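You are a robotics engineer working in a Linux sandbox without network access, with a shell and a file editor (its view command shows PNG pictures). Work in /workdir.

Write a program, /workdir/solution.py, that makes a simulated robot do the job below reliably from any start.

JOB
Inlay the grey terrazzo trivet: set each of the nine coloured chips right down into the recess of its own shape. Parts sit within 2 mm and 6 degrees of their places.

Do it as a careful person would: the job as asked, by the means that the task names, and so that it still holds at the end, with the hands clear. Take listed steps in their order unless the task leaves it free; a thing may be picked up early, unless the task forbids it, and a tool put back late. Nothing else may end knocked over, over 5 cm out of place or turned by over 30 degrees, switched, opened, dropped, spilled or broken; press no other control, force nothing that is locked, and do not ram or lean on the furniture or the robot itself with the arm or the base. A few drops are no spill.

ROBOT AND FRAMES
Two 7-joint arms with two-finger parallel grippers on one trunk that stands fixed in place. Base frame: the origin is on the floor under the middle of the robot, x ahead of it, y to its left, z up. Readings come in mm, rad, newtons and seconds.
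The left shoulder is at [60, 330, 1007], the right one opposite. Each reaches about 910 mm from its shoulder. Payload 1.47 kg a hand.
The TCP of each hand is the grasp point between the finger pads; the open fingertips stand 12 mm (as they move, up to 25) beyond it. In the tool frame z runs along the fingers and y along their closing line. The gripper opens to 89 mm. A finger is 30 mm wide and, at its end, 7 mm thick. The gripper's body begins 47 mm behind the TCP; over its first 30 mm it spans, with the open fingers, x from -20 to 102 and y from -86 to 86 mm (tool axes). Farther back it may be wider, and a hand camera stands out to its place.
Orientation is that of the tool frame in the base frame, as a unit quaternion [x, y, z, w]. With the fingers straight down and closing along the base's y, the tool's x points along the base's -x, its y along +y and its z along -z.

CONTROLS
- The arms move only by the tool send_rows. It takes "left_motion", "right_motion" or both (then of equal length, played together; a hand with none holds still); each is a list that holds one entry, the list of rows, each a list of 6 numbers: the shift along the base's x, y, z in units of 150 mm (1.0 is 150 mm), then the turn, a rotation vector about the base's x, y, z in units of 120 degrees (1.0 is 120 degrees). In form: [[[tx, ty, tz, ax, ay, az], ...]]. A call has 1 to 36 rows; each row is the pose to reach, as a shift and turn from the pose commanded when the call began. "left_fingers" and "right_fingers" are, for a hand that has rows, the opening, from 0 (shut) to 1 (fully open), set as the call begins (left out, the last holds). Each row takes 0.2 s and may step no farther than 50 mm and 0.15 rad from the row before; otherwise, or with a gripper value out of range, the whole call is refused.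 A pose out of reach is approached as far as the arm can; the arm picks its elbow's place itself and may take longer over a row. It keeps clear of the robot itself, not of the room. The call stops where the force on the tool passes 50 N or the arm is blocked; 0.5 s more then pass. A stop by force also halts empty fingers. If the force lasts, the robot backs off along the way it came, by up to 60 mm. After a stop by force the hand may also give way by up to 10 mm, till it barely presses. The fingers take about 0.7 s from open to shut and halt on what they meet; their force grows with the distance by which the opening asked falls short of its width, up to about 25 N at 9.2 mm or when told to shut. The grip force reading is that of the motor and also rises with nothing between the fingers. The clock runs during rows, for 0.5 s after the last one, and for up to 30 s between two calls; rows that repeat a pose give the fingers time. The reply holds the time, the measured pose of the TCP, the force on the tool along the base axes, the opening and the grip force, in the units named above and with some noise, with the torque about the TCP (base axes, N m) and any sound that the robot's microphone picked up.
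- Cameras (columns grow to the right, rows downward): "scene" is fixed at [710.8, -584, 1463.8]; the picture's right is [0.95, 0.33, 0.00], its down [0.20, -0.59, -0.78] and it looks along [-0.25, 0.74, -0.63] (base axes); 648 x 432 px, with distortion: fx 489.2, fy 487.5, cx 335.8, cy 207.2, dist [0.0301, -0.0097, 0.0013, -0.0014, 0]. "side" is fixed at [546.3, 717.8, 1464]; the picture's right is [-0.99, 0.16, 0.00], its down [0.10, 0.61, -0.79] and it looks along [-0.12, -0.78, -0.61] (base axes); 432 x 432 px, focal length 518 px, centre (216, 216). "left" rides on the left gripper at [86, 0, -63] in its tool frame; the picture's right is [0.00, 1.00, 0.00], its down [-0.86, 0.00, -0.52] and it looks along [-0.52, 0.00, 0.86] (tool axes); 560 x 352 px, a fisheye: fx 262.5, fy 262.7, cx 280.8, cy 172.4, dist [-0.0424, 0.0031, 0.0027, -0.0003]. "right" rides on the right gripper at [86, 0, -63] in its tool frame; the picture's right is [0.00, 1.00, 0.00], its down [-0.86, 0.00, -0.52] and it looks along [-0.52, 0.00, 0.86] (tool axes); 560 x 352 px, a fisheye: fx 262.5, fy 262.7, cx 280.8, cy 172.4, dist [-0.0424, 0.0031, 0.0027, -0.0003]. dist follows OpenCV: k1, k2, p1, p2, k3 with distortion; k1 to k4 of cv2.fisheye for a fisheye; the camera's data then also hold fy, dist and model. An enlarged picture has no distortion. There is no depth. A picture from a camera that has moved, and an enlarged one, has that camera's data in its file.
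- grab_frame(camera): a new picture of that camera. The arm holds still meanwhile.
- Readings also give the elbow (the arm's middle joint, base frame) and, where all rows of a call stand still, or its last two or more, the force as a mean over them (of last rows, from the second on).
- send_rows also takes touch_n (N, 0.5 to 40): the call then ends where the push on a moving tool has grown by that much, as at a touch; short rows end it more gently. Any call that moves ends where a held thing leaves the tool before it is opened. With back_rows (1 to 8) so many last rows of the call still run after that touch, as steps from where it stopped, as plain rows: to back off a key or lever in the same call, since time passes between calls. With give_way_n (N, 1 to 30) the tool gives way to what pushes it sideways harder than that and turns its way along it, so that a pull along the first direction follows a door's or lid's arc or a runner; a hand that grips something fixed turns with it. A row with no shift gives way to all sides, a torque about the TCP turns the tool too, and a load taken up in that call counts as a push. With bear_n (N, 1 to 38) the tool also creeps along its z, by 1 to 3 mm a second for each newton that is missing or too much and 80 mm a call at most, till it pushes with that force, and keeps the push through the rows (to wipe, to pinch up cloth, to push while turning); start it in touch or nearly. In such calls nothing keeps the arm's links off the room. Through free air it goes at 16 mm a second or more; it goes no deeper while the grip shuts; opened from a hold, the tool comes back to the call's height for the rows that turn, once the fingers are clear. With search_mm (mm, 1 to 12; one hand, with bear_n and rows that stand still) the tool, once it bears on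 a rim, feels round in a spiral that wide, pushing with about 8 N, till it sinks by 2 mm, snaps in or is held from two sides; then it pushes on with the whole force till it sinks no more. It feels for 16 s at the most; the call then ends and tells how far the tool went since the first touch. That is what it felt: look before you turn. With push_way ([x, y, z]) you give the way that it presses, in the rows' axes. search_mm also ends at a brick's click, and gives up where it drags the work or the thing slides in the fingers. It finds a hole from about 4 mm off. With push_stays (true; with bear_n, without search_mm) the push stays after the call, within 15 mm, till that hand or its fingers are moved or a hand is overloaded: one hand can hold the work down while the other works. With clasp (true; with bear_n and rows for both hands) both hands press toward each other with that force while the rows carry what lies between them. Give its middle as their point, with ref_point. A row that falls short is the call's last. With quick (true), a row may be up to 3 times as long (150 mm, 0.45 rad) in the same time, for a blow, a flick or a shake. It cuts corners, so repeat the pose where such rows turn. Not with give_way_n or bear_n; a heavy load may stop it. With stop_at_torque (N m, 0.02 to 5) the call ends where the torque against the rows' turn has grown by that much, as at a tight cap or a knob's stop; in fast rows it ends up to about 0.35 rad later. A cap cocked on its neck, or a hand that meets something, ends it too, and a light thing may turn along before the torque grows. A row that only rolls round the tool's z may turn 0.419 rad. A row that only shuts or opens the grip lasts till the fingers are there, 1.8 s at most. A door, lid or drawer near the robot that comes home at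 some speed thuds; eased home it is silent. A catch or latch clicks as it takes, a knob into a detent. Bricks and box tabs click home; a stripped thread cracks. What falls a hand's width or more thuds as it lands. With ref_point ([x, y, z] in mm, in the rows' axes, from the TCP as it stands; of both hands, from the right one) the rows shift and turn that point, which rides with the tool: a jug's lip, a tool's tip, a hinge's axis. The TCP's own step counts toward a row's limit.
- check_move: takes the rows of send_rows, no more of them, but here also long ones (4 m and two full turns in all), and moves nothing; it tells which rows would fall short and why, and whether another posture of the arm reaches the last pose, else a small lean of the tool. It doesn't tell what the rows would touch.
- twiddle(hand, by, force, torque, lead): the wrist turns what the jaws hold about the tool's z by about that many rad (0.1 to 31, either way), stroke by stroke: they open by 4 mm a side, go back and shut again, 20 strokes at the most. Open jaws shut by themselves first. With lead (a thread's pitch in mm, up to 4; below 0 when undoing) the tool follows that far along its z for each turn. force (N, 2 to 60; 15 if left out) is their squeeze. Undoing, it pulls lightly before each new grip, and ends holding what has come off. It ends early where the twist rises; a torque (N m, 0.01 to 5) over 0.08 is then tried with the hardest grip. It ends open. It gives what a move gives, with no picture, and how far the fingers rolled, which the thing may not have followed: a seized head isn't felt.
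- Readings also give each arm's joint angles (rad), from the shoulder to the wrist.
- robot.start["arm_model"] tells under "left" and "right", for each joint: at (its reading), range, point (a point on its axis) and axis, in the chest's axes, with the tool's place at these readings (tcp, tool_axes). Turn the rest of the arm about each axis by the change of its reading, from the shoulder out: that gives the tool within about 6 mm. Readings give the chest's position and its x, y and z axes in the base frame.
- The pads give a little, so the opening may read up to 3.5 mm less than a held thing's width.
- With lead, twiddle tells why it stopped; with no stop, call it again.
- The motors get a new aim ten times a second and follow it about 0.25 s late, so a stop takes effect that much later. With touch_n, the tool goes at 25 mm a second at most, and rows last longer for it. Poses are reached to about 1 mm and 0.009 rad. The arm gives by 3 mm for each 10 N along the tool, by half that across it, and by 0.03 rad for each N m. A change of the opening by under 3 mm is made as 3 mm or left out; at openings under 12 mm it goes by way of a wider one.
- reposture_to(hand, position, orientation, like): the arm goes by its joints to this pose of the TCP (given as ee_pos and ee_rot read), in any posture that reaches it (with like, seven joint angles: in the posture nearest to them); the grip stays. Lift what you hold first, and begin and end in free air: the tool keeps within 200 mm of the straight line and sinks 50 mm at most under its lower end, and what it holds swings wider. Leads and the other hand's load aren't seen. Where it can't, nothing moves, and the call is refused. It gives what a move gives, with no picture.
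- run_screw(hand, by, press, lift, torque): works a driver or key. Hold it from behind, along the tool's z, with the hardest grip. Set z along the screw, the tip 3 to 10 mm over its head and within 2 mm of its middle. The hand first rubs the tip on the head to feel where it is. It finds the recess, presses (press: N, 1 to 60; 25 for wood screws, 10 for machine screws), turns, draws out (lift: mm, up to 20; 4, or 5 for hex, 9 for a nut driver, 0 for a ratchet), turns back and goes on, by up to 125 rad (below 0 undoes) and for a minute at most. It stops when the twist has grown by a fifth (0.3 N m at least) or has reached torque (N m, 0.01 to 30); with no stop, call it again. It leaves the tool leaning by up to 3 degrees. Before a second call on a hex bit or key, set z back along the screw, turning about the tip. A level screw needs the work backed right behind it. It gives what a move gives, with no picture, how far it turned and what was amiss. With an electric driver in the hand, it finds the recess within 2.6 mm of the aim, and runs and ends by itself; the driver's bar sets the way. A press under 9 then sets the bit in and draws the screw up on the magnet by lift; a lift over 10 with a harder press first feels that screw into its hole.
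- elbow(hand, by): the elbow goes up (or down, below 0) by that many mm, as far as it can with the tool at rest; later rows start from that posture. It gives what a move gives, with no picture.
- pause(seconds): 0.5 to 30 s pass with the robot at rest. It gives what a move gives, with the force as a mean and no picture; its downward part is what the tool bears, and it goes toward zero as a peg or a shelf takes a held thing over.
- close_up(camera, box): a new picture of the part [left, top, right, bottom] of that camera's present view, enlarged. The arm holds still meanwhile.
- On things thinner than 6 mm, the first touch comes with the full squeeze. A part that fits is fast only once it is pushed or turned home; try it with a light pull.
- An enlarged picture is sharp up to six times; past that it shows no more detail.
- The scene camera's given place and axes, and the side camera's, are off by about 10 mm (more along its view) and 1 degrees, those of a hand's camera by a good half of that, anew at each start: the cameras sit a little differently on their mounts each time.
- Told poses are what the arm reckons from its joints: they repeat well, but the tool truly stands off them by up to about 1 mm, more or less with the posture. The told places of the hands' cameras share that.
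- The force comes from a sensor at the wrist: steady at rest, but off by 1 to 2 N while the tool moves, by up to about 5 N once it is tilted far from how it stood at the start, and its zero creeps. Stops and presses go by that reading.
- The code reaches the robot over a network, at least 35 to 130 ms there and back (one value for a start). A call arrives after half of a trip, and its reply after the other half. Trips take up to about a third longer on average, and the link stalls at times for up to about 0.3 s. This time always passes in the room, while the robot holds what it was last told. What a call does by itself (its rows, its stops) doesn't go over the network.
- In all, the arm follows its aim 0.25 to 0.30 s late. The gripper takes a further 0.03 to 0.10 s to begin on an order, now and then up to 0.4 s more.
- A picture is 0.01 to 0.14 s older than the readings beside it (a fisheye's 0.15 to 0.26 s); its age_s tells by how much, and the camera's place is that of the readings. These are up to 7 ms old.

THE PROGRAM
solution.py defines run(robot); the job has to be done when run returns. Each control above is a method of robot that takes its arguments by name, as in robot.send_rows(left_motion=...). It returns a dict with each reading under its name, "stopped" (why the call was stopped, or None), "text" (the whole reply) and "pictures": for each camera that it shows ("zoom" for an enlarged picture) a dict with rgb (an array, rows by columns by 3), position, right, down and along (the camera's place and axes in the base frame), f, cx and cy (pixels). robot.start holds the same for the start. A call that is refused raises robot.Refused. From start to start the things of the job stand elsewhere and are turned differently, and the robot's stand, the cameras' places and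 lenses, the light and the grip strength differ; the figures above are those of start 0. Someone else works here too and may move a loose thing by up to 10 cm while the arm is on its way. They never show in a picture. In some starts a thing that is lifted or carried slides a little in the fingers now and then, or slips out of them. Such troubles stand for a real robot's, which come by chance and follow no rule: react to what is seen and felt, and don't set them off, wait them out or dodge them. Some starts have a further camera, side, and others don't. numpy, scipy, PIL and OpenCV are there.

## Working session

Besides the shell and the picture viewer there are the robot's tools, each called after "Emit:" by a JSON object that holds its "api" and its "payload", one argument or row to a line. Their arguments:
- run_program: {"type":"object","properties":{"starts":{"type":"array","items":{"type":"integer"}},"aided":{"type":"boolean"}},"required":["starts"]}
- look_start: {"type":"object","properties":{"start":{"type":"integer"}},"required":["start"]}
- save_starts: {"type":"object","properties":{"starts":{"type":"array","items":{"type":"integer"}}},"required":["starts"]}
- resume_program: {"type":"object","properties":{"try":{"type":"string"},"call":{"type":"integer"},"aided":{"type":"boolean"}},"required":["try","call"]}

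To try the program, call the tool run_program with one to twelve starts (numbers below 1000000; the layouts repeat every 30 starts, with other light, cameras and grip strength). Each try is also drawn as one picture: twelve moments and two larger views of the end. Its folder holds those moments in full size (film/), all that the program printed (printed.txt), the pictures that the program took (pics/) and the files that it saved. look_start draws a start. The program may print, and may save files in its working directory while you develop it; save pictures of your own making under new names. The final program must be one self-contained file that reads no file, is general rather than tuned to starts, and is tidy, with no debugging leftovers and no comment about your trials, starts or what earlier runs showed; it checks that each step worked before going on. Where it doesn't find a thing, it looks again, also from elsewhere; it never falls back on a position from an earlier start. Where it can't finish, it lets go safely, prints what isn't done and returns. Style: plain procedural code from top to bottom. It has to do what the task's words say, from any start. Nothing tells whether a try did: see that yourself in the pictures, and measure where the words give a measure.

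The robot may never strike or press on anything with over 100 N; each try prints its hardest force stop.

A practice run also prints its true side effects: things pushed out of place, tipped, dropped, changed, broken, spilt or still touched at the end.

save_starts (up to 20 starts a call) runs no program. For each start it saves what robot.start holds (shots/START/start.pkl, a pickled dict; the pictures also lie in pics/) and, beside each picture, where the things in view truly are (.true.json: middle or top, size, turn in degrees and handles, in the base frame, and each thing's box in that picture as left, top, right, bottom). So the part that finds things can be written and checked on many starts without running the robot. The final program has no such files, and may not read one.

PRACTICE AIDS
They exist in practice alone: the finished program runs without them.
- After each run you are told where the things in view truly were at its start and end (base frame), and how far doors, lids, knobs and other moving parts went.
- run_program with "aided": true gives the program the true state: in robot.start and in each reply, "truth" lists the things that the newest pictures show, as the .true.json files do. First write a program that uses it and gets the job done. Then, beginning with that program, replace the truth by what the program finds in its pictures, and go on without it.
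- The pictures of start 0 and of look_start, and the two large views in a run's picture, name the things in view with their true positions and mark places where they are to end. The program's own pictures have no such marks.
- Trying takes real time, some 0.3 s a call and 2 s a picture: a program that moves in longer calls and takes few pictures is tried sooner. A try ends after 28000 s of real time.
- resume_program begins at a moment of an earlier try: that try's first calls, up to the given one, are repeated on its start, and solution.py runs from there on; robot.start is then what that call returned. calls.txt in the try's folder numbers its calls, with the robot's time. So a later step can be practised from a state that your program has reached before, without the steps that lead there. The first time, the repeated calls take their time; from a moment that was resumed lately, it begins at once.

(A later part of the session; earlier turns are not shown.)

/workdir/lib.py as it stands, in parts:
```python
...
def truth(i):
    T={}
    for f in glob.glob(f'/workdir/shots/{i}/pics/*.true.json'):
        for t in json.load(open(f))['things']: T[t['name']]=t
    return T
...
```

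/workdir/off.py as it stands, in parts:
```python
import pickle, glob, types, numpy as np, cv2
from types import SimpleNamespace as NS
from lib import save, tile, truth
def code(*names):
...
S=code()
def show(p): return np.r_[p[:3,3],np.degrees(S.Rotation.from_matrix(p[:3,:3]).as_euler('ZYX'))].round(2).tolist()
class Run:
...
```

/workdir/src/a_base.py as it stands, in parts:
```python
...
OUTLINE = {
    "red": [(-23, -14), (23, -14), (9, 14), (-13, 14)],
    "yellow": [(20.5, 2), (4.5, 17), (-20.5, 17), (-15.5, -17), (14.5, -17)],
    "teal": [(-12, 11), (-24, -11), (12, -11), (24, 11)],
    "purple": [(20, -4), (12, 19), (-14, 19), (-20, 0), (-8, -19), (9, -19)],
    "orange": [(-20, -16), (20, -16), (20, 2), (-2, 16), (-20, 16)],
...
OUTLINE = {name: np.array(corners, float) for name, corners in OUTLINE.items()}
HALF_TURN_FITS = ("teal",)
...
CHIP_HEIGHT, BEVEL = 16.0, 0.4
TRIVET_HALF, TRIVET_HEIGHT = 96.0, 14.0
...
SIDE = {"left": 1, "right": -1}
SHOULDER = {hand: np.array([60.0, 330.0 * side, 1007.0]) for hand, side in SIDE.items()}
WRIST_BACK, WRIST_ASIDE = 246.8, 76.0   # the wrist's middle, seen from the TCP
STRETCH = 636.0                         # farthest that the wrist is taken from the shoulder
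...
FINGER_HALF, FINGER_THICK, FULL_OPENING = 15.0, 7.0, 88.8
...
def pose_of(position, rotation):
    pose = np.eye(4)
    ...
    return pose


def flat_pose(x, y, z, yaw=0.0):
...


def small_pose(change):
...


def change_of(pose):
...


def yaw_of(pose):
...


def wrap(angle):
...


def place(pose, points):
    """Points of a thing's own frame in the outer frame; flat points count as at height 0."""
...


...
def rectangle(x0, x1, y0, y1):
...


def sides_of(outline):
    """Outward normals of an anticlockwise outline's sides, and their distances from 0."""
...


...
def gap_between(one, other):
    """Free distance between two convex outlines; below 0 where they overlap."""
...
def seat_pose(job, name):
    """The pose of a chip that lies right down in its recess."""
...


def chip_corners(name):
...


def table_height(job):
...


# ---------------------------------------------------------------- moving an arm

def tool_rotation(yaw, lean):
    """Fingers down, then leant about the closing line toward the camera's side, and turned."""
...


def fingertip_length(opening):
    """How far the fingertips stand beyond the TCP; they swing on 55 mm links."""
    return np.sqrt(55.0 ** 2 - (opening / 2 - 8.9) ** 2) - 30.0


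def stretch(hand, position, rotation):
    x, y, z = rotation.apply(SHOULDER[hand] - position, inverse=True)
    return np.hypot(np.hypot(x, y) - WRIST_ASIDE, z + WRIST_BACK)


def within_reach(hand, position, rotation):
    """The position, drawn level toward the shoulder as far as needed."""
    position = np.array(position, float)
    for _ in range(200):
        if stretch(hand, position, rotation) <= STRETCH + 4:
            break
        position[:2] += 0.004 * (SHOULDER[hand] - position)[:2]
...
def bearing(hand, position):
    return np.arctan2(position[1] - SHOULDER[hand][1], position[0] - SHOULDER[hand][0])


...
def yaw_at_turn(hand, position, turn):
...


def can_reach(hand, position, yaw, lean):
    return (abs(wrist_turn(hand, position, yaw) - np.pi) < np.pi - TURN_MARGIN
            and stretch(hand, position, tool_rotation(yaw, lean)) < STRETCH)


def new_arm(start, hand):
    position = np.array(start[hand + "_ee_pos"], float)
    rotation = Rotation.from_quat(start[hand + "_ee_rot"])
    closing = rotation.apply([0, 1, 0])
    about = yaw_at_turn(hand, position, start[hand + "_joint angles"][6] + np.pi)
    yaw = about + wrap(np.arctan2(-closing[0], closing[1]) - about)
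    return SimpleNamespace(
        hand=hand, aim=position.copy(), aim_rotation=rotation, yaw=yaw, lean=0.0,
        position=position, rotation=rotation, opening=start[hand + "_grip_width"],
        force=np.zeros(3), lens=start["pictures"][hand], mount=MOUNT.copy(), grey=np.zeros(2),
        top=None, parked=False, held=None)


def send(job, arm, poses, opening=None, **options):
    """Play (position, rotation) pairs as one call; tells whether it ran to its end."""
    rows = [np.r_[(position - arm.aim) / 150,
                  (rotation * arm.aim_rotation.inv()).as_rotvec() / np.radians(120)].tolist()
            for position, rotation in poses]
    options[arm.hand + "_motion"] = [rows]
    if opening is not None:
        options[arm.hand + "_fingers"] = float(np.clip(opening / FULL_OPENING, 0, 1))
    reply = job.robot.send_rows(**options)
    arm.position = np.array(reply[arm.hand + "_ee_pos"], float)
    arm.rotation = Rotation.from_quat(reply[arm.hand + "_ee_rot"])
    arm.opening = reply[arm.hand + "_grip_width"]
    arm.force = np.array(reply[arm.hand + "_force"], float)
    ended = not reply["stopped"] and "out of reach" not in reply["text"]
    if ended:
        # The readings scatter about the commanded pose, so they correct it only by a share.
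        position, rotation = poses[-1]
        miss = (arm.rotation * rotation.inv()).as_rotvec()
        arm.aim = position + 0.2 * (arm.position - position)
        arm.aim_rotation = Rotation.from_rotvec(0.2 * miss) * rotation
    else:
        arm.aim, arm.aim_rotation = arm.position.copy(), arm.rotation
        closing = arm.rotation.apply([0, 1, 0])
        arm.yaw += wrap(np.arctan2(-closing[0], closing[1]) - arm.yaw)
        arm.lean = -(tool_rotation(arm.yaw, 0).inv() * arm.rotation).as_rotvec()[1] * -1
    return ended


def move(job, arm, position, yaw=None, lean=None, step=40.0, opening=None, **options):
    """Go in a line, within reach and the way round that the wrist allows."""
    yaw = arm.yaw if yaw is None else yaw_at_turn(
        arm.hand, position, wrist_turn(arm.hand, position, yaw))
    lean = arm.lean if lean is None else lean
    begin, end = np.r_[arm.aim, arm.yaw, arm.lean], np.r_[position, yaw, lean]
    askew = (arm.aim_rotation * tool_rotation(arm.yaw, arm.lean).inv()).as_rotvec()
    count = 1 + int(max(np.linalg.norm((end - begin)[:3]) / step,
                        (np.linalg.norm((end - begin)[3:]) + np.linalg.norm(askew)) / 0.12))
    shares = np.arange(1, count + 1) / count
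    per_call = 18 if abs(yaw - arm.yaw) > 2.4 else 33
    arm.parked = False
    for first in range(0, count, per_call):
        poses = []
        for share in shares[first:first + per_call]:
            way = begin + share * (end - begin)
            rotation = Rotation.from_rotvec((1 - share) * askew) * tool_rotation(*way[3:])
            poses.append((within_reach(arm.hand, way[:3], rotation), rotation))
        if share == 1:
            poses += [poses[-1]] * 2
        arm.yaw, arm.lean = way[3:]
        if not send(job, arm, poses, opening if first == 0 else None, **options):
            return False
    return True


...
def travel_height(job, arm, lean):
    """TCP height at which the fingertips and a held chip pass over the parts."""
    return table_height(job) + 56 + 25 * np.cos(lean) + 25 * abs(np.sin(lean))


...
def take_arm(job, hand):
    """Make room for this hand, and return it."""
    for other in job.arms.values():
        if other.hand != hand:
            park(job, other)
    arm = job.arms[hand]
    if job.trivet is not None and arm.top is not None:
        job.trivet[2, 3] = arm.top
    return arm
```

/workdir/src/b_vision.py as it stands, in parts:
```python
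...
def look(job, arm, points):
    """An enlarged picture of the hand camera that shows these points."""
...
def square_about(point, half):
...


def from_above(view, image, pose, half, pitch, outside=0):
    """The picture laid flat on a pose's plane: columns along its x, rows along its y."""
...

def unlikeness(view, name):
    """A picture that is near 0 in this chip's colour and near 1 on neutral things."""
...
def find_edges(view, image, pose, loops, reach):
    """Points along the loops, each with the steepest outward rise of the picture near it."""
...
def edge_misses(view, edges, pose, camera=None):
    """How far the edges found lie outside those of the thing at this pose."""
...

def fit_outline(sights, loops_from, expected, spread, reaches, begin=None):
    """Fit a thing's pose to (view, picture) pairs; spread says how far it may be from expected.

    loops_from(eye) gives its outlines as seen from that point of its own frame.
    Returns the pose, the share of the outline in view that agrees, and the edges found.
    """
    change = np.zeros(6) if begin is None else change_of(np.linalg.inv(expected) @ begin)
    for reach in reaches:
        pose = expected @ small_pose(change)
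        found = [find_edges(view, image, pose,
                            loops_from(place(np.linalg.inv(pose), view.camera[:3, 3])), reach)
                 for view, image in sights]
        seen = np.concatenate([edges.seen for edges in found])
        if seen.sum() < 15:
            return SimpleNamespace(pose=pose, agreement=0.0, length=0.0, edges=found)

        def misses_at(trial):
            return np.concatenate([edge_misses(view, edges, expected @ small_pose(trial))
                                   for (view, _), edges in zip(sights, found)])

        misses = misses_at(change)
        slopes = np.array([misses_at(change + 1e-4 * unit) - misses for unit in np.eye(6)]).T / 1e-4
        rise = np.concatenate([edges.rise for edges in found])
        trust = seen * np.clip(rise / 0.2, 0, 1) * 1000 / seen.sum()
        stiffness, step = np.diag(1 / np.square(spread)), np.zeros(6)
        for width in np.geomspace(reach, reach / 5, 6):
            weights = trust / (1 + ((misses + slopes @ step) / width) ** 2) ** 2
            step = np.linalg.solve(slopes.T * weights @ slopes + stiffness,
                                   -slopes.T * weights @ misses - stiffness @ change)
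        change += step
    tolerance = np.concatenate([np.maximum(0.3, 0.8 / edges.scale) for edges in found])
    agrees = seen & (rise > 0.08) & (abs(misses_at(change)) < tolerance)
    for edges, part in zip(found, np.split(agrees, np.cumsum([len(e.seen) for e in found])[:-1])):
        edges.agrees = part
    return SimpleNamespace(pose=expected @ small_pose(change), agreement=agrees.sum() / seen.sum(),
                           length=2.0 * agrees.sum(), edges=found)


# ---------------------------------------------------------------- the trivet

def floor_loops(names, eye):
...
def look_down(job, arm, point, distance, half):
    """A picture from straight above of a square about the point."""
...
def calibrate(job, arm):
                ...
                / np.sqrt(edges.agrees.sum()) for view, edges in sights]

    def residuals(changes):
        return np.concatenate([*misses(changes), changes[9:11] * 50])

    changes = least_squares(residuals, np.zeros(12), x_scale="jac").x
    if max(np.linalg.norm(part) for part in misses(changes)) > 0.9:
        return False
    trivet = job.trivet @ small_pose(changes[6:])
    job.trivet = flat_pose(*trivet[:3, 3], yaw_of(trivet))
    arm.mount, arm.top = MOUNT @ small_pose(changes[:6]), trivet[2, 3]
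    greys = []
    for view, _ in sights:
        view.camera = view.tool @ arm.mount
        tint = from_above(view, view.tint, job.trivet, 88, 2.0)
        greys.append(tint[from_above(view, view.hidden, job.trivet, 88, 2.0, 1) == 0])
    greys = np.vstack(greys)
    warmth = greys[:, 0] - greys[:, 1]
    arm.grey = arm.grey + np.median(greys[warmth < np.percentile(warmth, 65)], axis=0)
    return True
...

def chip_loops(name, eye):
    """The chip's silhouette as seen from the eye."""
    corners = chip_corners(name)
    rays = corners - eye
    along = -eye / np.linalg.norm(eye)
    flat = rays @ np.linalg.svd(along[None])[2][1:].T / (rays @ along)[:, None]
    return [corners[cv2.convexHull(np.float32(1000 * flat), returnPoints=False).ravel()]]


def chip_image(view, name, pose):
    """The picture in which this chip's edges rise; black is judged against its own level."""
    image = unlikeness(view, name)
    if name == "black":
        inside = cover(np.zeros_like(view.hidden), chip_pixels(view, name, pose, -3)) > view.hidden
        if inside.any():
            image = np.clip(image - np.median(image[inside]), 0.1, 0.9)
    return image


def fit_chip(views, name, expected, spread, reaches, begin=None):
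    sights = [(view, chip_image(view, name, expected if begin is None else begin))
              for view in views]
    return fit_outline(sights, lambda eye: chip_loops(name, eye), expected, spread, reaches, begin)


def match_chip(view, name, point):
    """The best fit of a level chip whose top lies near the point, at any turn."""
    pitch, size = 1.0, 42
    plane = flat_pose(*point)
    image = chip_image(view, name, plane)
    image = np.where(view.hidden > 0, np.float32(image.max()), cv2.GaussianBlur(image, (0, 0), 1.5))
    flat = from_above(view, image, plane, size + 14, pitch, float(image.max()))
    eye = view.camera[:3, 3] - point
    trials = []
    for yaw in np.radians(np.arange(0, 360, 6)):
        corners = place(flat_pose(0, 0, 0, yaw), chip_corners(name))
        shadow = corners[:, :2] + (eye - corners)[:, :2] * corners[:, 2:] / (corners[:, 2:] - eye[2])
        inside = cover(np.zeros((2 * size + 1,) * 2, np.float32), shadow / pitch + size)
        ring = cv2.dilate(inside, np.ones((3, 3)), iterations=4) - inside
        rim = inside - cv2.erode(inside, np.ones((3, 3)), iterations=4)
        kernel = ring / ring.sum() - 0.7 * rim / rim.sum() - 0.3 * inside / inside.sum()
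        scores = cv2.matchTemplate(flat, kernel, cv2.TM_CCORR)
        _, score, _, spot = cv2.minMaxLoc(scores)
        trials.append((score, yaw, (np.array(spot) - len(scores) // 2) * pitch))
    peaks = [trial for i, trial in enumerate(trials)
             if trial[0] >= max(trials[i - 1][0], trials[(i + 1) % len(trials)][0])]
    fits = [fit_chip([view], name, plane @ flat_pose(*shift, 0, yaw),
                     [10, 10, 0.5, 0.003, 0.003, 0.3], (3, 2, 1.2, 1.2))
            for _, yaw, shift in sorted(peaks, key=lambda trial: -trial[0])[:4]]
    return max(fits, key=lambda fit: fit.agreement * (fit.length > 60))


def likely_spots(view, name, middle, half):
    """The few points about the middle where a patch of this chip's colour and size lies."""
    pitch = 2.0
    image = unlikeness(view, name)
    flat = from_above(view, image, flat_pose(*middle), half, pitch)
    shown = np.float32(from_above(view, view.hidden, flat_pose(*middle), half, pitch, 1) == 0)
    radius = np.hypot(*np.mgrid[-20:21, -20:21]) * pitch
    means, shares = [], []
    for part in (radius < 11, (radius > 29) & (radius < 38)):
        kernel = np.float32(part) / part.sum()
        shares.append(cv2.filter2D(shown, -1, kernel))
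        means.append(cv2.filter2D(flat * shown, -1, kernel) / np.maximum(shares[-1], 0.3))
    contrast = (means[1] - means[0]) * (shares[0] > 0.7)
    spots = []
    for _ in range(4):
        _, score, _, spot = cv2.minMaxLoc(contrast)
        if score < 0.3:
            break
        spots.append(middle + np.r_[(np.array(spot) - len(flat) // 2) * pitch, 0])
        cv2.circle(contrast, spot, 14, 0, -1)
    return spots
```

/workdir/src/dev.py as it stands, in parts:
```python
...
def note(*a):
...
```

View /workdir/v/t.png

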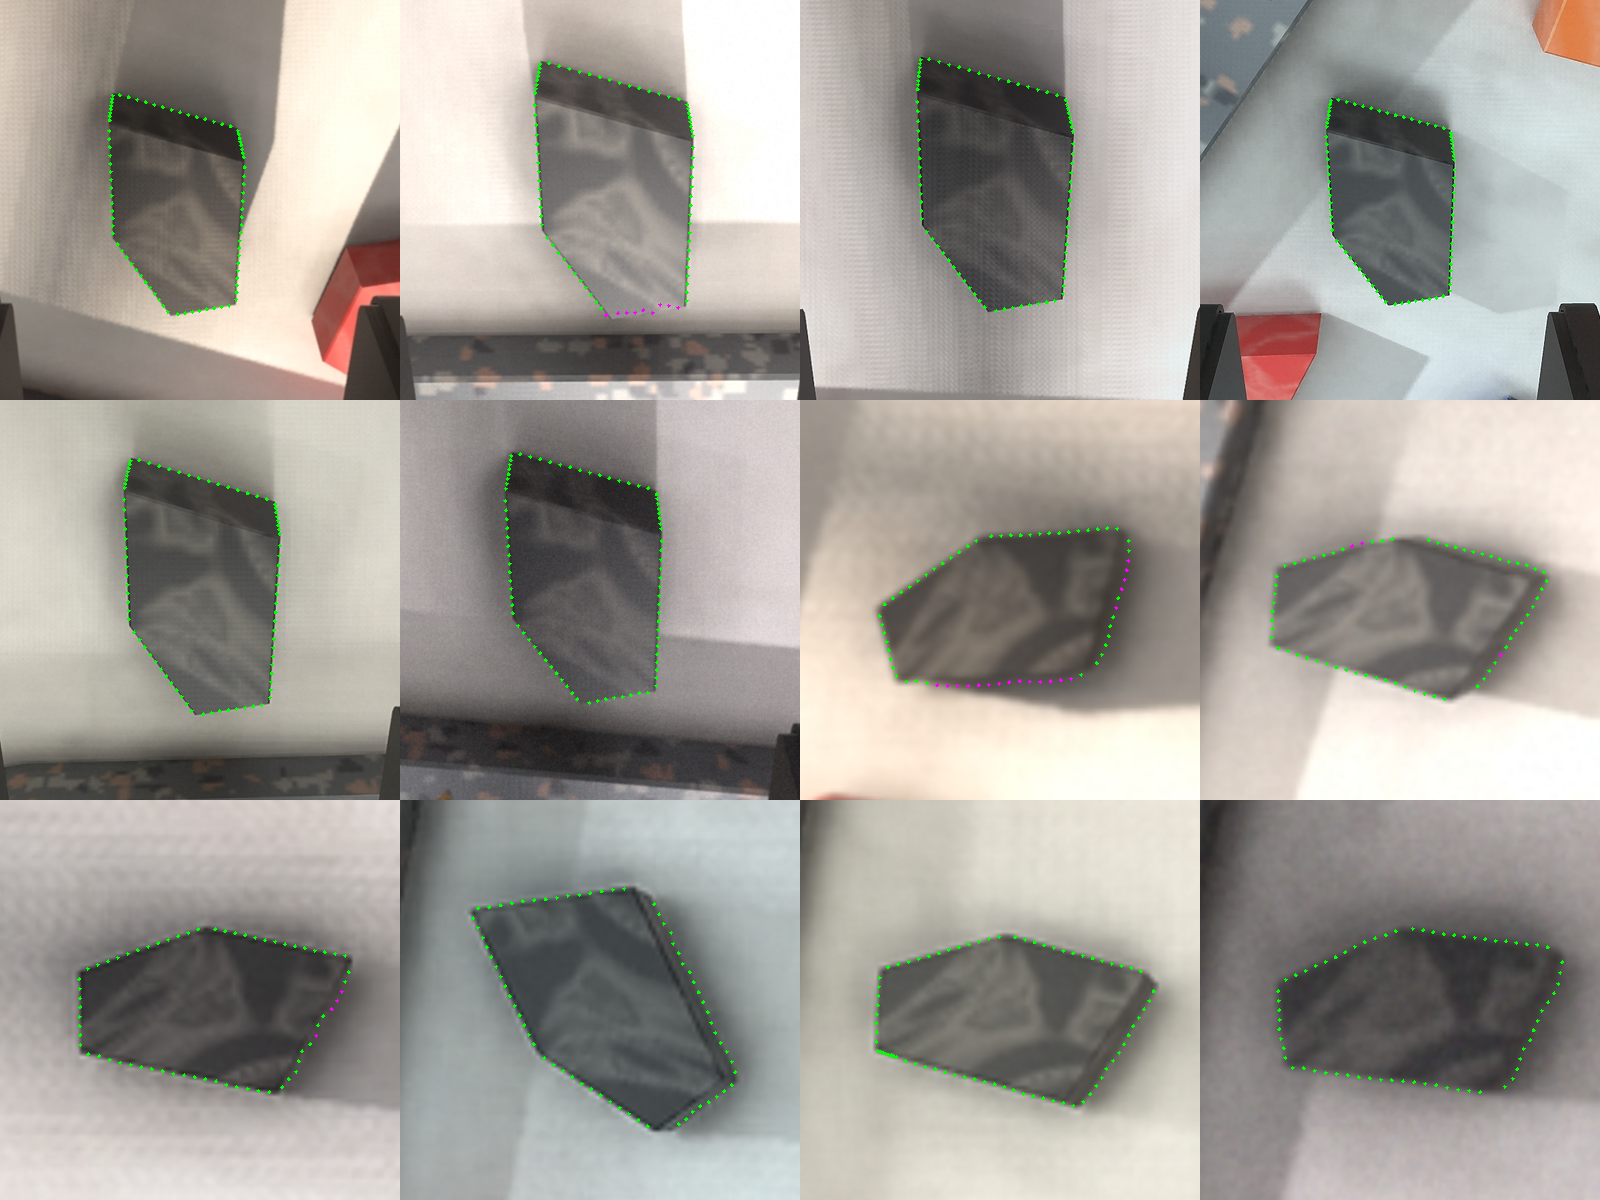

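```bash
cd /workdir; python3 - <<'EOF'
s=open('src/a_base.py').read()
s=s.replace('''def stretch(hand, position, rotation):
    x, y, z = rotation.apply(SHOULDER[hand] - position, inverse=True)
    return np.hypot(np.hypot(x, y) - WRIST_ASIDE, z + WRIST_BACK)


def within_reach(hand, position, rotation):
    """The position, drawn level toward the shoulder as far as needed."""
    position = np.array(position, float)
    for _ in range(200):
        if stretch(hand, position, rotation) <= STRETCH + 4:
''','''def stretch(hand, position, yaw, lean):
    """The distance of the wrist from the shoulder."""
    dx, dy, dz = SHOULDER[hand] - position
    ahead, aside = dx * cos(yaw) + dy * sin(yaw), dy * cos(yaw) - dx * sin(yaw)
    x, z = dz * sin(lean) - ahead * cos(lean), -ahead * sin(lean) - dz * cos(lean)
    return hypot(hypot(x, aside) - WRIST_ASIDE, z + WRIST_BACK)


def within_reach(hand, position, yaw, lean):
    """The position, drawn level toward the shoulder as far as needed."""
    position = np.array(position, float)
    for _ in range(200):
        if stretch(hand, position, yaw, lean) <= STRETCH + 4:
''')
s=s.replace("from types import SimpleNamespace\n","from math import atan2, cos, hypot, sin\nfrom types import SimpleNamespace\n")
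s=s.replace("stretch(hand, position, tool_rotation(yaw, lean)) < STRETCH","stretch(hand, position, yaw, lean) < STRETCH")
s=s.replace("within_reach(arm.hand, way[:3], rotation)","within_reach(arm.hand, way[:3], *way[3:])")
s=s.replace("return np.arctan2(position[1] - SHOULDER","return atan2(position[1] - SHOULDER")
s=s.replace('''def fingertip_length(''','''def tool_angles(matrix):
    """The yaw and lean that come nearest to a tool's orientation."""
    return atan2(-matrix[0, 1], matrix[1, 1]), atan2(matrix[2, 0], -matrix[2, 2])


def fingertip_length(''')
s=s.replace('''    closing = rotation.apply([0, 1, 0])
    about = yaw_at_turn(hand, position, start[hand + "_joint angles"][6] + np.pi)
    yaw = about + wrap(np.arctan2(-closing[0], closing[1]) - about)
    return SimpleNamespace(
        hand=hand, aim=position.copy(), aim_rotation=rotation, yaw=yaw, lean=0.0,
''','''    yaw, lean = tool_angles(rotation.as_matrix())
    about = yaw_at_turn(hand, position, start[hand + "_joint angles"][6] + np.pi)
    return SimpleNamespace(
        hand=hand, aim=position.copy(), aim_rotation=rotation,
        yaw=about + wrap(yaw - about), lean=lean,
''')
s=s.replace('''        closing = arm.rotation.apply([0, 1, 0])
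        arm.yaw += wrap(np.arctan2(-closing[0], closing[1]) - arm.yaw)
        arm.lean = -(tool_rotation(arm.yaw, 0).inv() * arm.rotation).as_rotvec()[1] * -1
''','''        yaw, arm.lean = tool_angles(arm.rotation.as_matrix())
        arm.yaw += wrap(yaw - arm.yaw)
''')
s=s.replace('''    return table_height(job) + 56 + 25 * np.cos(lean) + 25 * abs(np.sin(lean))''',
'''    return table_height(job) + 44 + 25 * cos(lean) + FINGER_HALF * abs(sin(lean))''')
open('src/a_base.py','w').write(s)

s=open('src/b_vision.py').read()
a=s.index('def fit_outline'); b=s.index('# ---------------------------------------------------------------- the trivet')
s=s[:a]+'''def fit_outline(sights, loops_from, expected, spread, reaches, begin=None):
    """Fit a thing's pose to (view, picture) pairs; spread says how far it may be from expected.

    loops_from(eye) gives its outlines as seen from that point of its own frame.  A seventh
    unknown takes up the swell that blur gives to all edges alike.  The result holds the pose,
    the share and the length of the outline in view that agrees with it, and the edges found.
    """
    change = np.zeros(7)
    if begin is not None:
        change[:6] = change_of(np.linalg.inv(expected) @ begin)
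    stiffness = np.diag(1 / np.square([*spread, 0.3]))
    for reach in reaches:
        pose = expected @ small_pose(change)
        found = [find_edges(view, image, pose,
                            loops_from(place(np.linalg.inv(pose), view.camera[:3, 3])), reach)
                 for view, image in sights]
        seen = np.concatenate([edges.seen for edges in found])
        if seen.sum() < 12:
            return SimpleNamespace(pose=pose, agreement=0.0, length=0.0, edges=found)

        def misses_at(trial):
            return np.concatenate([edge_misses(view, edges, expected @ small_pose(trial))
                                   for (view, _), edges in zip(sights, found)]) - trial[6]

        misses = misses_at(change)
        slopes = np.array([misses_at(change + 1e-4 * unit) - misses for unit in np.eye(7)]).T / 1e-4
        rise = np.concatenate([edges.rise for edges in found])
        trust = seen * np.clip(rise / 0.2, 0, 1) * 1000 / seen.sum()
        step = np.zeros(7)
        for width in np.geomspace(reach, reach / 5, 6):
            weights = trust / (1 + ((misses + slopes @ step) / width) ** 2) ** 2
            step = np.linalg.solve(slopes.T * weights @ slopes + stiffness,
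                                   -slopes.T * weights @ misses - stiffness @ change)
        change += step
        change[6] = np.clip(change[6], -0.5, 0.5)
    tolerance = np.concatenate([np.maximum(0.3, 0.8 / edges.scale) for edges in found])
    agrees = seen & (rise > 0.08) & (abs(misses_at(change)) < tolerance)
    for edges, part in zip(found, np.split(agrees, np.cumsum([len(e.seen) for e in found])[:-1])):
        edges.agrees = part
    return SimpleNamespace(pose=expected @ small_pose(change), agreement=agrees.sum() / seen.sum(),
                           length=2.0 * agrees.sum(), edges=found, swell=change[6])


'''+s[b:]
a=s.index('def chip_image'); b=s.index('def match_chip')
s=s[:a]+'''def fit_chip(views, name, expected, spread, reaches, begin=None):
    sights = [(view, unlikeness(view, name)) for view in views]
    return fit_outline(sights, lambda eye: chip_loops(name, eye), expected, spread, reaches, begin)


'''+s[b:]
s=s.replace("image = chip_image(view, name, plane)","image = unlikeness(view, name)")
s=s.replace("[10, 10, 0.5, 0.003, 0.003, 0.3], (3, 2, 1.2, 1.2))","LYING, (3, 2, 1.2, 1.2))")
s=s.replace('''def chip_loops(name, eye):''','''LYING = [10, 10, 0.1, 0.002, 0.002, 0.3]   # how freely a chip on a level top is fitted


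def chip_loops(name, eye):''')
a=s.index('def likely_spots')
s=s[:a]+'''def likely_spots(view, name, middle, half):
    """The few points about the middle where a patch of this chip's colour and size lies."""
    pitch = 2.0
    flat = from_above(view, unlikeness(view, name), flat_pose(*middle), half, pitch)
    shown = np.float32(from_above(view, view.hidden, flat_pose(*middle), half, pitch, 1) == 0)
    ys, xs = np.mgrid[-20:21, -20:21] * pitch
    radius, eighth = np.hypot(xs, ys), np.floor(np.arctan2(ys, xs) * 4 / np.pi) % 8
    means, shares = [], []
    for part in [radius < 11] + [(abs(radius - 33) < 4) & (eighth == i) for i in range(8)]:
        kernel = np.float32(part) / part.sum()
        shares.append(cv2.filter2D(shown, -1, kernel))
        means.append(cv2.filter2D(flat * shown, -1, kernel) / np.maximum(shares[-1], 1e-3))
    around = np.array(shares[1:])
    contrast = (np.clip(means[1:] - means[0], -0.6, 0.6) * around).sum(0)
    contrast *= (shares[0] > 0.7) / np.maximum(around.sum(0), 6)
    contrast += 0.05 * (np.mean(means[1:], axis=0) - means[0]) * (contrast > 0.2)
    spots = []
    for _ in range(4):
        _, score, _, spot = cv2.minMaxLoc(contrast)
        if score < 0.25:
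            break
        spots.append(middle + np.r_[(np.array(spot) - len(flat) // 2) * pitch, 0])
        cv2.circle(contrast, spot, 14, 0, -1)
    return spots
'''
open('src/b_vision.py','w').write(s)
EOF
cat > t1.py <<'EOF'
from off import *
for st in (0,7,3,12,35,46):
    R=Run(7,st); T=truth(st%30)
    print('start',st)
    for L in [L for L in R.looks if L['by']=='look_down'][1:]:
        v=R.view(L); mid=L['points'].mean(0)
        for n in S.OUTLINE:
            p=np.array(T[n+' chip']['centre'])+[0,0,8]
            out=[]
            for k,sp in enumerate(S.likely_spots(v,n,mid,170)):
                f=S.match_chip(v,n,sp); d=np.linalg.norm(f.pose[:3,3]-p)
                out.append(('*' if d<4 else '')+'%.2f'%f.agreement+('/%.2f'%f.swell if d<4 else ''))
            if out: print('  ',n,*out,end=';')
        print()
    for L in R.looks:
        if L['by']=='run':
            p=L['points'].mean(0); n=[n for n in S.OUTLINE if np.linalg.norm(np.array(T[n+' chip']['centre'])+[0,0,8]-p)<2][0]
            p[2]=L['trivet'][2,3]+2
            v=R.view(L); f=S.match_chip(v,n,p); print('     ',n,(f.pose[:3,3]-p).round(1),round(f.agreement,2),round(getattr(f,'swell',0),2),end=';')
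    print()
EOF
time python3 t1.py
```

```text
start 0
   red *1.00/-0.39 0.17 0.55;   yellow 0.23 0.37 0.49 0.30;   purple *1.00/-0.23;   orange *0.86/0.21 0.15 0.51 *0.86/0.19;   green 0.39 0.33;   blue *1.00/-0.34 0.30;   pink 0.22 0.21 0.34;   black 0.33 *0.86/0.48 0.58 0.66;
   red 0.64;   yellow *0.99/-0.06 0.41 0.66 0.37;   teal *1.00/-0.27;   orange 0.41 0.21 0.39 0.16;   green *0.80/-0.13 0.38 *0.78/0.25;   blue 0.00;   pink *0.88/0.45 0.32;   black 0.55 0.50 0.50 0.60;
      red [-0.4  0.4 -0. ] 1.0 -0.04;      purple [-0.1  0.5 -0. ] 1.0 -0.18;      orange [-0.4  0.6 -0. ] 1.0 -0.0;      blue [-1.   0.1 -0. ] 0.94 -0.12;      black [-0.5  0.7 -0. ] 1.0 -0.13;      yellow [ 0.3  0.6 -0. ] 1.0 -0.2;      teal [ 0.3  0.4 -0. ] 1.0 -0.17;      green [ 0.1  0.4 -0. ] 1.0 -0.06;      pink [0.2 0.2 0. ] 0.96 0.03;
start 7
   red *1.00/-0.31;   yellow 0.19 0.33 0.45 0.50;   purple *0.97/-0.31 *0.97/-0.31;   orange *1.00/0.08 0.62 0.56 0.23;   green 0.38 0.30 0.30;   blue *1.00/-0.15;   black 0.51 0.39 *0.95/0.15 0.40;
   red 0.63;   yellow *1.00/-0.11 0.36 0.64 0.26;   teal *1.00/-0.27 0.00;   orange 0.16 0.32 0.42 0.08;   green *0.99/-0.03 *1.00/-0.02;   blue 0.02;   pink *1.00/0.32;   black 0.05 0.13 0.06 0.12;
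      red [-1.4  1.6 -0. ] 1.0 -0.04;      purple [-1.9  0.9 -0. ] 1.0 -0.1;      orange [-0.2  1.3 -0. ] 1.0 0.05;      blue [-0.   0.8 -0. ] 1.0 -0.05;      black [-1.8  1.  -0. ] 0.89 -0.0;      yellow [-12.8 -15.1  -0. ] 0.0 -0.01;      teal [-0.4 -0.3 -0. ] 1.0 -0.07;      green [ 0.3 -0.7 -0. ] 1.0 0.02;      pink [0.5 0.4 0. ] 1.0 0.03;
start 3
   red *1.00/-0.26;   yellow 0.17 0.31 0.44 0.29;   purple *1.00/-0.26 *0.60/-0.21;   orange *1.00/0.18 0.55 0.51 0.39;   green 0.43 0.29;   blue *1.00/-0.21 *1.00/-0.21;   black *0.94/-0.01 0.65 0.45 0.28;
   red 0.60;   yellow *1.00/-0.10 0.42 0.38 0.46;   teal *0.99/-0.46 0.00;   orange 0.32 0.42 0.21 0.61;   green *0.87/0.19 0.40 0.30;   blue 0.04 0.18;   pink *0.85/0.44 0.35;   black 0.16 0.47 0.18 0.23;
      red [-0.2  0.6 -0. ] 1.0 -0.01;      purple [0.4 0.6 0. ] 1.0 -0.06;      orange [-1.   0.9 -0. ] 1.0 0.01;      blue [-0.   0.3 -0. ] 1.0 -0.08;      black [-0.3  0.2 -0. ] 1.0 -0.08;      yellow [ 0.1  0.3 -0. ] 1.0 -0.16;      teal [ 0.6  0.3 -0. ] 1.0 -0.07;      green [-0.3 -0.2 -0. ] 1.0 0.02;      pink [ 0.  -0.1  0. ] 1.0 0.01;
start 12
   red *1.00/-0.05;   yellow 0.17 0.30 0.40 0.29;   purple *1.00/-0.24;   orange *1.00/0.26 0.50 0.25 0.42;   green 0.21 0.34;   blue *1.00/-0.25;   black *1.00/-0.03 0.33 0.41 0.62;
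   red 0.63;   yellow *1.00/-0.07 0.42 0.50 0.52;   teal *1.00/-0.14 0.00;   orange 0.45 0.44 0.56 0.39;   green *0.94/-0.29 *0.41/-0.26;   blue 0.00;   pink *1.00/0.29 0.09;   black 0.17 0.32 0.33 0.01;
      red [-0.2 -0.1 -0. ] 1.0 -0.05;      purple [-1.   0.7 -0. ] 1.0 -0.13;      blue [-0.6  0.4 -0. ] 1.0 -0.12;      black [-0.2 -0.  -0. ] 1.0 -0.04;      yellow [0.3 0.5 0. ] 1.0 -0.06;      teal [ 0.5  1.3 -0. ] 1.0 -0.1;      green [ 0.4  1.1 -0. ] 1.0 -0.03;      pink [0.  0.9 0. ] 1.0 0.04;
start 35
   red *1.00/-0.38;   yellow 0.21 0.42 0.31 0.24;   purple *1.00/-0.07 *1.00/-0.07;   orange *1.00/0.40 0.55 0.39 0.18;   green 0.46 0.35;   blue *1.00/-0.14 *1.00/-0.14;   black *1.00/-0.04 0.27 0.51 0.40;
   red 0.56;   yellow *1.00/-0.18 0.37 0.51 0.33;   teal *1.00/-0.21;   orange 0.40 0.39 0.19 0.12;   green *1.00/-0.11 *0.98/-0.09;   pink *1.00/0.23;   black 0.34 0.44 0.12 0.45;
      red [-0.7  0.3 -0. ] 1.0 -0.07;      purple [-0.2  0.3 -0. ] 1.0 -0.14;      blue [-0.2 -0.6 -0. ] 1.0 -0.1;      black [-0.2  0.4 -0. ] 1.0 -0.08;      yellow [-0.4  0.4 -0. ] 1.0 -0.07;      teal [ 0.2  0.6 -0. ] 1.0 -0.07;      green [ 0.2  0.2 -0. ] 1.0 -0.01;      pink [0.  0.4 0. ] 1.0 0.05;
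start 46
   red *1.00/-0.34;   yellow 0.40 0.40 0.41 0.18;   purple *0.97/-0.43 *0.97/-0.43;   orange *0.98/0.32 0.40 0.52 0.39;   green 0.58;   blue *0.99/-0.20;   black *0.97/-0.08 0.45 0.33 0.44;
   red 0.64;   yellow *1.00/-0.17 0.45 0.42 0.27;   teal *1.00/-0.19;   orange 0.43 0.53 0.38 0.00;   green *1.00/-0.08 *1.00/-0.08 0.41;   blue 0.00;   pink *0.96/0.22;   black 0.19 0.20 0.24 0.44;
      red [-0.  -0.5 -0. ] 1.0 -0.11;      purple [-0.3 -1.2 -0. ] 1.0 -0.21;      blue [ 0.3 -0.8 -0. ] 1.0 -0.16;      black [ 0.2 -0.6 -0. ] 1.0 -0.05;      yellow [ 0.3 -0.7  0. ] 1.0 -0.03;      teal [-0.2 -0.2 -0. ] 1.0 -0.06;      green [-0.  -0.5 -0. ] 1.0 0.02;      pink [ 0.  -0.5  0. ] 1.0 0.05;
real	0m25.562s
user	0m25.410s
sys	0m0.235s
```

```bash
cd /workdir; python3 - <<'EOF'
s=open('src/a_base.py').read()
s=s.replace('''    if job.trivet is not None and arm.top is not None:
        job.trivet[2, 3] = arm.top
    return arm
''','''    if arm.top is not None:
        set_top(job, arm.top)
    return arm
''')
s=s.replace('''# ---------------------------------------------------------------- moving an arm
''','''def set_top(job, height):
    """Each arm reckons heights a little differently; carry all parts to this one's level."""
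    shift = height - job.trivet[2, 3]
    for pose in (job.trivet, *job.chips.values()):
        pose[2, 3] += shift


# ---------------------------------------------------------------- moving an arm
''')
open('src/a_base.py','w').write(s)
s=open('src/b_vision.py').read()
s=s.replace('''    trivet = job.trivet @ small_pose(changes[6:])
    job.trivet = flat_pose(*trivet[:3, 3], yaw_of(trivet))
''','''    trivet = job.trivet @ small_pose(changes[6:])
    set_top(job, trivet[2, 3])
    job.trivet = flat_pose(*trivet[:3, 3], yaw_of(trivet))
''')
s=s.replace('''def fit_chip(views, name, expected, spread, reaches, begin=None):
    sights = [(view, unlikeness(view, name)) for view in views]
    return fit_outline(sights, lambda eye: chip_loops(name, eye), expected, spread, reaches, begin)
''','''def fit_chip(views, name, expected, spread, reaches, frame=None):
    """Fit a chip's pose; the spread counts in the given frame, or else in the chip's own."""
    frame = expected if frame is None else frame
    inner = np.linalg.inv(frame) @ expected

    def loops_from(eye):
        return [place(inner, silhouette(name, place(np.linalg.inv(inner), eye)))]

    sights = [(view, unlikeness(view, name)) for view in views]
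    fit = fit_outline(sights, loops_from, frame, spread, reaches)
    fit.pose = fit.pose @ inner
    return fit
''')
s=s.replace('''def chip_loops(name, eye):
    """The chip's silhouette as seen from the eye."""''','''def silhouette(name, eye):''')
s=s.replace("return [corners[cv2.convexHull(np.float32(1000 * flat), returnPoints=False).ravel()]]","return corners[cv2.convexHull(np.float32(1000 * flat), returnPoints=False).ravel()]")
s+='''

def search(job, arm, middle, distance, half):
    """Look down on the table about a point for the chips whose place is not known."""
    middle = np.r_[middle[:2], table_height(job) + CHIP_HEIGHT]
    view = look_down(job, arm, middle, distance, half)
    finds = [(match_chip(view, name, spot), name) for name in OUTLINE if name not in job.chips
             for spot in likely_spots(view, name, middle, half + 20)]
    for fit, name in sorted(finds, key=lambda find: -find[0].agreement):
        point = fit.pose[:3, 3]
        taken = any(np.linalg.norm(pose[:2, 3] - point[:2]) < 20 for pose in job.chips.values())
        if name in job.chips or taken or fit.agreement < 0.6 or fit.length < 60:
            continue
        if fit.agreement < 0.9:
            fit = match_chip(look(job, arm, square_about(point, 45)), name, point)
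        note('search', name, show(fit.pose), fit.agreement)
        if fit.agreement > 0.8:
            job.chips[name] = fit.pose
'''
open('src/b_vision.py','w').write(s)
EOF
cat > src/c_plan.py <<'EOF'


# ---------------------------------------------------------------- choosing grips

GRIP_DEPTH = 9.8                    # the fingertips' lowest corner under a chip's top
LEANS = (0, 8, -6, 15, -12, 21, 26, 31, 36)
RELAY_COST = 24                     # costs count in degrees of lean


def pinches_of(name):
    """Stable pinches of a chip, with one pad on a side: (turn, middle, width, cost)."""
    outline = OUTLINE[name]
    for normal in sides_of(outline)[0]:
        along = np.array([normal[1], -normal[0]])
        depth, across = outline @ normal, outline @ along
        near, far = across[depth > depth.max() - 0.2], across[depth < depth.min() + 0.2]
        low, high = max(near.min(), far.min()), min(near.max(), far.max())
        centre = (low + high) / 2
        if len(far) == 2 and high - low > 5:
            cost = 0.3 * max(17 - (high - low), 0)
            centre = np.clip(centre / 2, low + 3, high - 3)
        elif len(far) == 1 and near.min() + 4 < centre < near.max() - 4 and high == low:
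            cost = 12 + 0.5 * abs(centre)
        else:
            continue
        middle = centre * along + (depth.max() + depth.min()) / 2 * normal
        for flip in (0, np.pi)[:3 - len(far)]:
            yield atan2(along[1], along[0]) + flip, middle, np.ptp(depth), cost


@cache
def grips_of(name):
    """All ways to hold a chip, the best first; each has the tool's pose in the chip's frame."""
    grips = []
    for (turn, middle, width, cost), degrees, hand in product(pinches_of(name), LEANS, SIDE):
        lean, jaws = np.radians(degrees), flat_pose(*middle, 0, turn)
        tips = [-17 * sin(lean), 0, FINGER_HALF * abs(sin(lean)) - GRIP_DEPTH]
        tool = (jaws @ pose_of(tips, tool_rotation(0, lean))
                @ flat_pose(0, 0, -fingertip_length(width)))
        grips.append(SimpleNamespace(hand=hand, tool=tool, jaws=jaws, width=width,
                                     cost=cost + max(degrees, -1.5 * degrees)))
    return sorted(grips, key=lambda grip: grip.cost)


def footprint(name, pose):
    return cv2.convexHull(np.float32(place(pose, chip_corners(name))[:, :2])).reshape(-1, 2)


def obstacles(job, name, pose):
    """The outlines of what stands near this chip, if it lay at this pose."""
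    found = [footprint(other, at) for other, at in job.chips.items()
             if other != name and np.linalg.norm(at[:2, 3] - pose[:2, 3]) < 90]
    if pose[2, 3] - GRIP_DEPTH < job.trivet[2, 3] - 2:
        found.append(place(job.trivet, rectangle(*[-TRIVET_HALF, TRIVET_HALF] * 2)))
    return found


def fingers_fit(grip, pose, near, gap):
    """Tells whether both fingers have room with this gap between them and the chip."""
    inner, outer = grip.width / 2, grip.width / 2 + gap + FINGER_THICK + 1.5
    fingers = [place(pose @ grip.jaws, rectangle(-17, 17, *ends))
               for ends in ((inner, outer), (-outer, -inner))]
    return all(gap_between(finger, thing) > 1.5 for finger in fingers for thing in near)


def usable(job, name, pose, grips):
    """Those of the grips that can be made and left with the chip at this pose."""
    near = obstacles(job, name, pose)
    for grip in grips:
        tool = pose @ grip.tool
        if (can_reach(grip.hand, tool[:3, 3] + [0, 0, 25], *tool_angles(tool))
                and fingers_fit(grip, pose, near, 3.5)):
            yield grip


def plan_chip(job, name, relay):
    """The cheapest next step for a chip: to its recess or, as a relay, to a vacated spot."""
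    fetches = list(usable(job, name, job.chips[name], grips_of(name)))
    turns = (0, np.pi) if name in HALF_TURN_FITS else (0,)
    seats = [seat_pose(job, name) @ flat_pose(0, 0, 0, turn) for turn in turns]
    steps = [SimpleNamespace(name=name, grip=grip, target=seat, home=True, cost=grip.cost)
             for seat in seats for grip in usable(job, name, seat, fetches)]
    if relay and fetches and min([step.cost for step in steps] + [np.inf]) > RELAY_COST:
        settings = sorted((grip for seat in seats for grip in usable(job, name, seat, grips_of(name))),
                          key=lambda grip: grip.cost)
        for spot, yaw in product(job.spots, np.radians(np.arange(0, 360, 15))):
            pose = flat_pose(*spot, table_height(job) + CHIP_HEIGHT, yaw)
            if any(gap_between(footprint(name, pose), thing) < 6
                   for thing in obstacles(job, name, pose)):
                continue
            first = next(usable(job, name, pose, fetches), None)
            second = first and next(usable(job, name, pose, settings), None)
            if second:
                way = sum(np.linalg.norm(at[:2, 3] - spot) for at in (job.chips[name], seats[0]))
                cost = RELAY_COST + 0.6 * first.cost + second.cost + way / 200
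                steps.append(SimpleNamespace(name=name, grip=first, target=pose, home=False,
                                             cost=cost))
    return min(steps, key=lambda step: step.cost, default=None)
EOF
sed -i 's/^from math import/from functools import cache\nfrom itertools import product\nfrom math import/' src/a_base.py
cat > t2.py <<'EOF'
from off import *
import time
for n in S.OUTLINE: print(n,[(round(np.degrees(t)),m.round(1).tolist(),round(w,1),round(c,1)) for t,m,w,c in S.pinches_of(n)])
for st in range(20):
    T=truth(st); t=T['grey terrazzo trivet']; t0=time.time()
    job=NS(trivet=S.flat_pose(*t['centre'][:2],864,np.radians(t['yaw']+90)),seated=set(),chips={})
    for n in S.OUTLINE:
        c=T[n+' chip']; job.chips[n]=S.flat_pose(*c['centre'][:2],866,np.radians(c['yaw']))
    job.spots=[p[:2,3].copy() for p in job.chips.values()]
    out=[]
    while len(job.seated)<9:
        steps=[S.plan_chip(job,n,False) for n in job.chips if n not in job.seated]; steps=[s for s in steps if s and s.cost<=S.RELAY_COST]
        if not steps: steps=[s for s in [S.plan_chip(job,n,True) for n in job.chips if n not in job.seated] if s]
        if not steps: out.append('FAIL '+str(set(job.chips)-job.seated)); break
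        s=min(steps,key=lambda s:s.cost); job.chips[s.name]=s.target
        if s.home: job.seated.add(s.name)
        lean=round(np.degrees(S.tool_angles(s.grip.tool)[1]))
        out.append(f"{'' if s.home else 'RELAY-'}{s.name[:3]}:{s.grip.hand[0]}{lean}{'v' if s.grip.cost-max(lean,-1.5*lean)>10 else ''}")
    print(st,*out,round(time.time()-t0,1))
EOF
python3 t2.py
```

```text
red [(-180, [-1.0, -0.0], np.float64(28.0), 0.0), (-63, [-4.6, -4.8], np.float64(41.1), np.float64(13.1)), (117, [-4.6, -4.8], np.float64(41.1), np.float64(13.1)), (0, [-1.0, 0.0], np.float64(28.0), 0.0), (70, [2.6, -6.7], np.float64(43.3), np.float64(14.7)), (250, [2.6, -6.7], np.float64(43.3), np.float64(14.7))]
yellow [(-43, [-2.3, -3.0], np.float64(38.5), np.float64(12.2)), (137, [-2.3, -3.0], np.float64(38.5), np.float64(12.2)), (0, [-2.8, 0.0], np.float64(34.0), 0.0), (98, [1.5, -0.8], np.float64(38.4), np.float64(12.5)), (278, [1.5, -0.8], np.float64(38.4), np.float64(12.5)), (-180, [-2.8, -0.0], np.float64(34.0), 0.0)]
teal [(61, [0.0, 0.0], np.float64(31.6), np.float64(2.8)), (-180, [0.0, -0.0], np.float64(22.0), 0.0), (-119, [0.0, -0.0], np.float64(31.6), np.float64(2.8)), (0, [0.0, 0.0], np.float64(22.0), 0.0)]
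purple [(-71, [-2.8, 6.0], np.float64(36.5), np.float64(15.3)), (109, [-2.8, 6.0], np.float64(36.5), np.float64(15.3)), (0, [0.2, 0.0], np.float64(38.0), np.float64(0.0)), (72, [1.2, 1.9], np.float64(39.3), np.float64(13.1)), (252, [1.2, 1.9], np.float64(39.3), np.float64(13.1)), (-180, [0.2, 0.0], np.float64(38.0), np.float64(0.0))]
orange [(-180, [-5.5, -0.0], np.float64(32.0), 0.0), (-90, [0.0, -3.5], np.float64(40.0), 0.0), (0, [-5.5, 0.0], np.float64(32.0), 0.0), (90, [0.0, -3.5], np.float64(40.0), 0.0)]
green [(0, [-1.0, 0.0], np.float64(24.0), 0.0), (66, [-1.6, -2.4], np.float64(47.2), np.float64(13.4)), (246, [-1.6, -2.4], np.float64(47.2), np.float64(13.4)), (-180, [-1.0, -0.0], np.float64(24.0), 0.0)]
blue [(-180, [-3.0, -0.0], np.float64(30.0), 0.0), (-112, [-2.9, 7.8], np.float64(39.0), np.float64(15.1)), (68, [-2.9, 7.8], np.float64(39.0), np.float64(15.1)), (0, [-3.0, 0.0], np.float64(30.0), 0.0)]
pink [(0, [0.0, 0.0], np.float64(36.0), np.float64(2.1)), (115, [5.9, 0.4], np.float64(35.5), np.float64(13.1)), (295, [5.9, 0.4], np.float64(35.5), np.float64(13.1)), (-180, [0.0, -0.0], np.float64(36.0), np.float64(2.1)), (-123, [-4.3, 6.4], np.float64(42.3), np.float64(13.5)), (57, [-4.3, 6.4], np.float64(42.3), np.float64(13.5))]
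black [(0, [-3.0, 0.0], np.float64(26.0), 0.0), (-180, [-3.0, -0.0], np.float64(26.0), 0.0)]
0 red:l0 yel:l0 ora:r0 bla:r0 pin:l0 pur:r8 tea:l8 blu:r0v RELAY-gre:l0 gre:l0 0.6
1 gre:l0 bla:r0 pin:l0 red:l8 blu:l8 tea:l15 yel:l8v ora:r21 RELAY-pur:r0 pur:l0 0.6
2 pur:r0 ora:r0 gre:r0 blu:r0 bla:r0 pin:l0 red:l8 yel:l8v tea:r21 0.5
3 red:l0 yel:l0 pur:r0 ora:r0 gre:r0 blu:r0 bla:r0 pin:l0 tea:l8 0.5
4 red:r0 yel:r0 pur:r0 ora:r0 gre:r0 blu:r0 bla:r0 pin:l0 tea:r15 0.4
5 red:l0 gre:l0 blu:r0 bla:r0 pin:l0 yel:l-6 pur:r15 ora:r15 tea:l15 0.2
6 red:l0 yel:l0 gre:l0 bla:r0 pin:l0 blu:r8 tea:l8 ora:r15 RELAY-pur:r0 pur:l0 0.5
7 red:l0 yel:l0 ora:r0 gre:l0 blu:l0 bla:l0 pin:l0 tea:l8 pur:r15 0.5
8 red:l0 gre:l0 blu:l0 bla:r0 pin:l0 yel:l8 tea:l15 RELAY-pur:r0 pur:l0 ora:l26 0.7
9 yel:l0 pur:r0 ora:r0 gre:r0 blu:r0 bla:r0 pin:l0 red:l8 tea:l8 0.5
10 red:l0 yel:l0 ora:r0 gre:l0 bla:l0 pin:l0 tea:l8 blu:r0v pur:r8v 0.4
11 pur:r0 gre:r0 blu:r0 ora:r8 pin:l8 red:l15 RELAY-tea:l0 tea:r0 yel:l31 FAIL {'black'} 0.6
12 blu:r0 pin:l0 pur:r8 gre:l8 red:l15 yel:l21 tea:l21 RELAY-bla:r0 bla:r0 RELAY-ora:r8 ora:r0 0.7
13 pur:r0 ora:r0 gre:r0 blu:r0 bla:r0 pin:l0 red:r8 yel:l8 tea:l15 0.4
14 pur:r0 ora:r0 blu:r0 pin:l0 gre:r8 tea:r15 RELAY-bla:r0 bla:r0 yel:l26 RELAY-red:r0 red:l15 1.2
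15 blu:r0 bla:r0 pin:l0 ora:r8 gre:l8 tea:l15 yel:l8v red:l21 pur:r8v 0.4
16 blu:r0 bla:r0 pin:l0 red:l8 pur:r8 tea:l21 gre:l8v RELAY-ora:r8 ora:r0 RELAY-yel:l0 yel:r8 0.8
17 blu:r0 bla:r0 pin:l0 pur:r15 gre:r15 ora:r26 red:l15v tea:r31 yel:r36 1.5
18 red:l0 yel:l0 tea:l0 blu:l0 bla:r0 pin:l0 gre:l0v ora:r15 RELAY-pur:r0 pur:l0 0.5
19 pur:r0 ora:r0 gre:r0 blu:r0 pin:l0 tea:r15 bla:r21 red:r8v yel:l26 0.6
```

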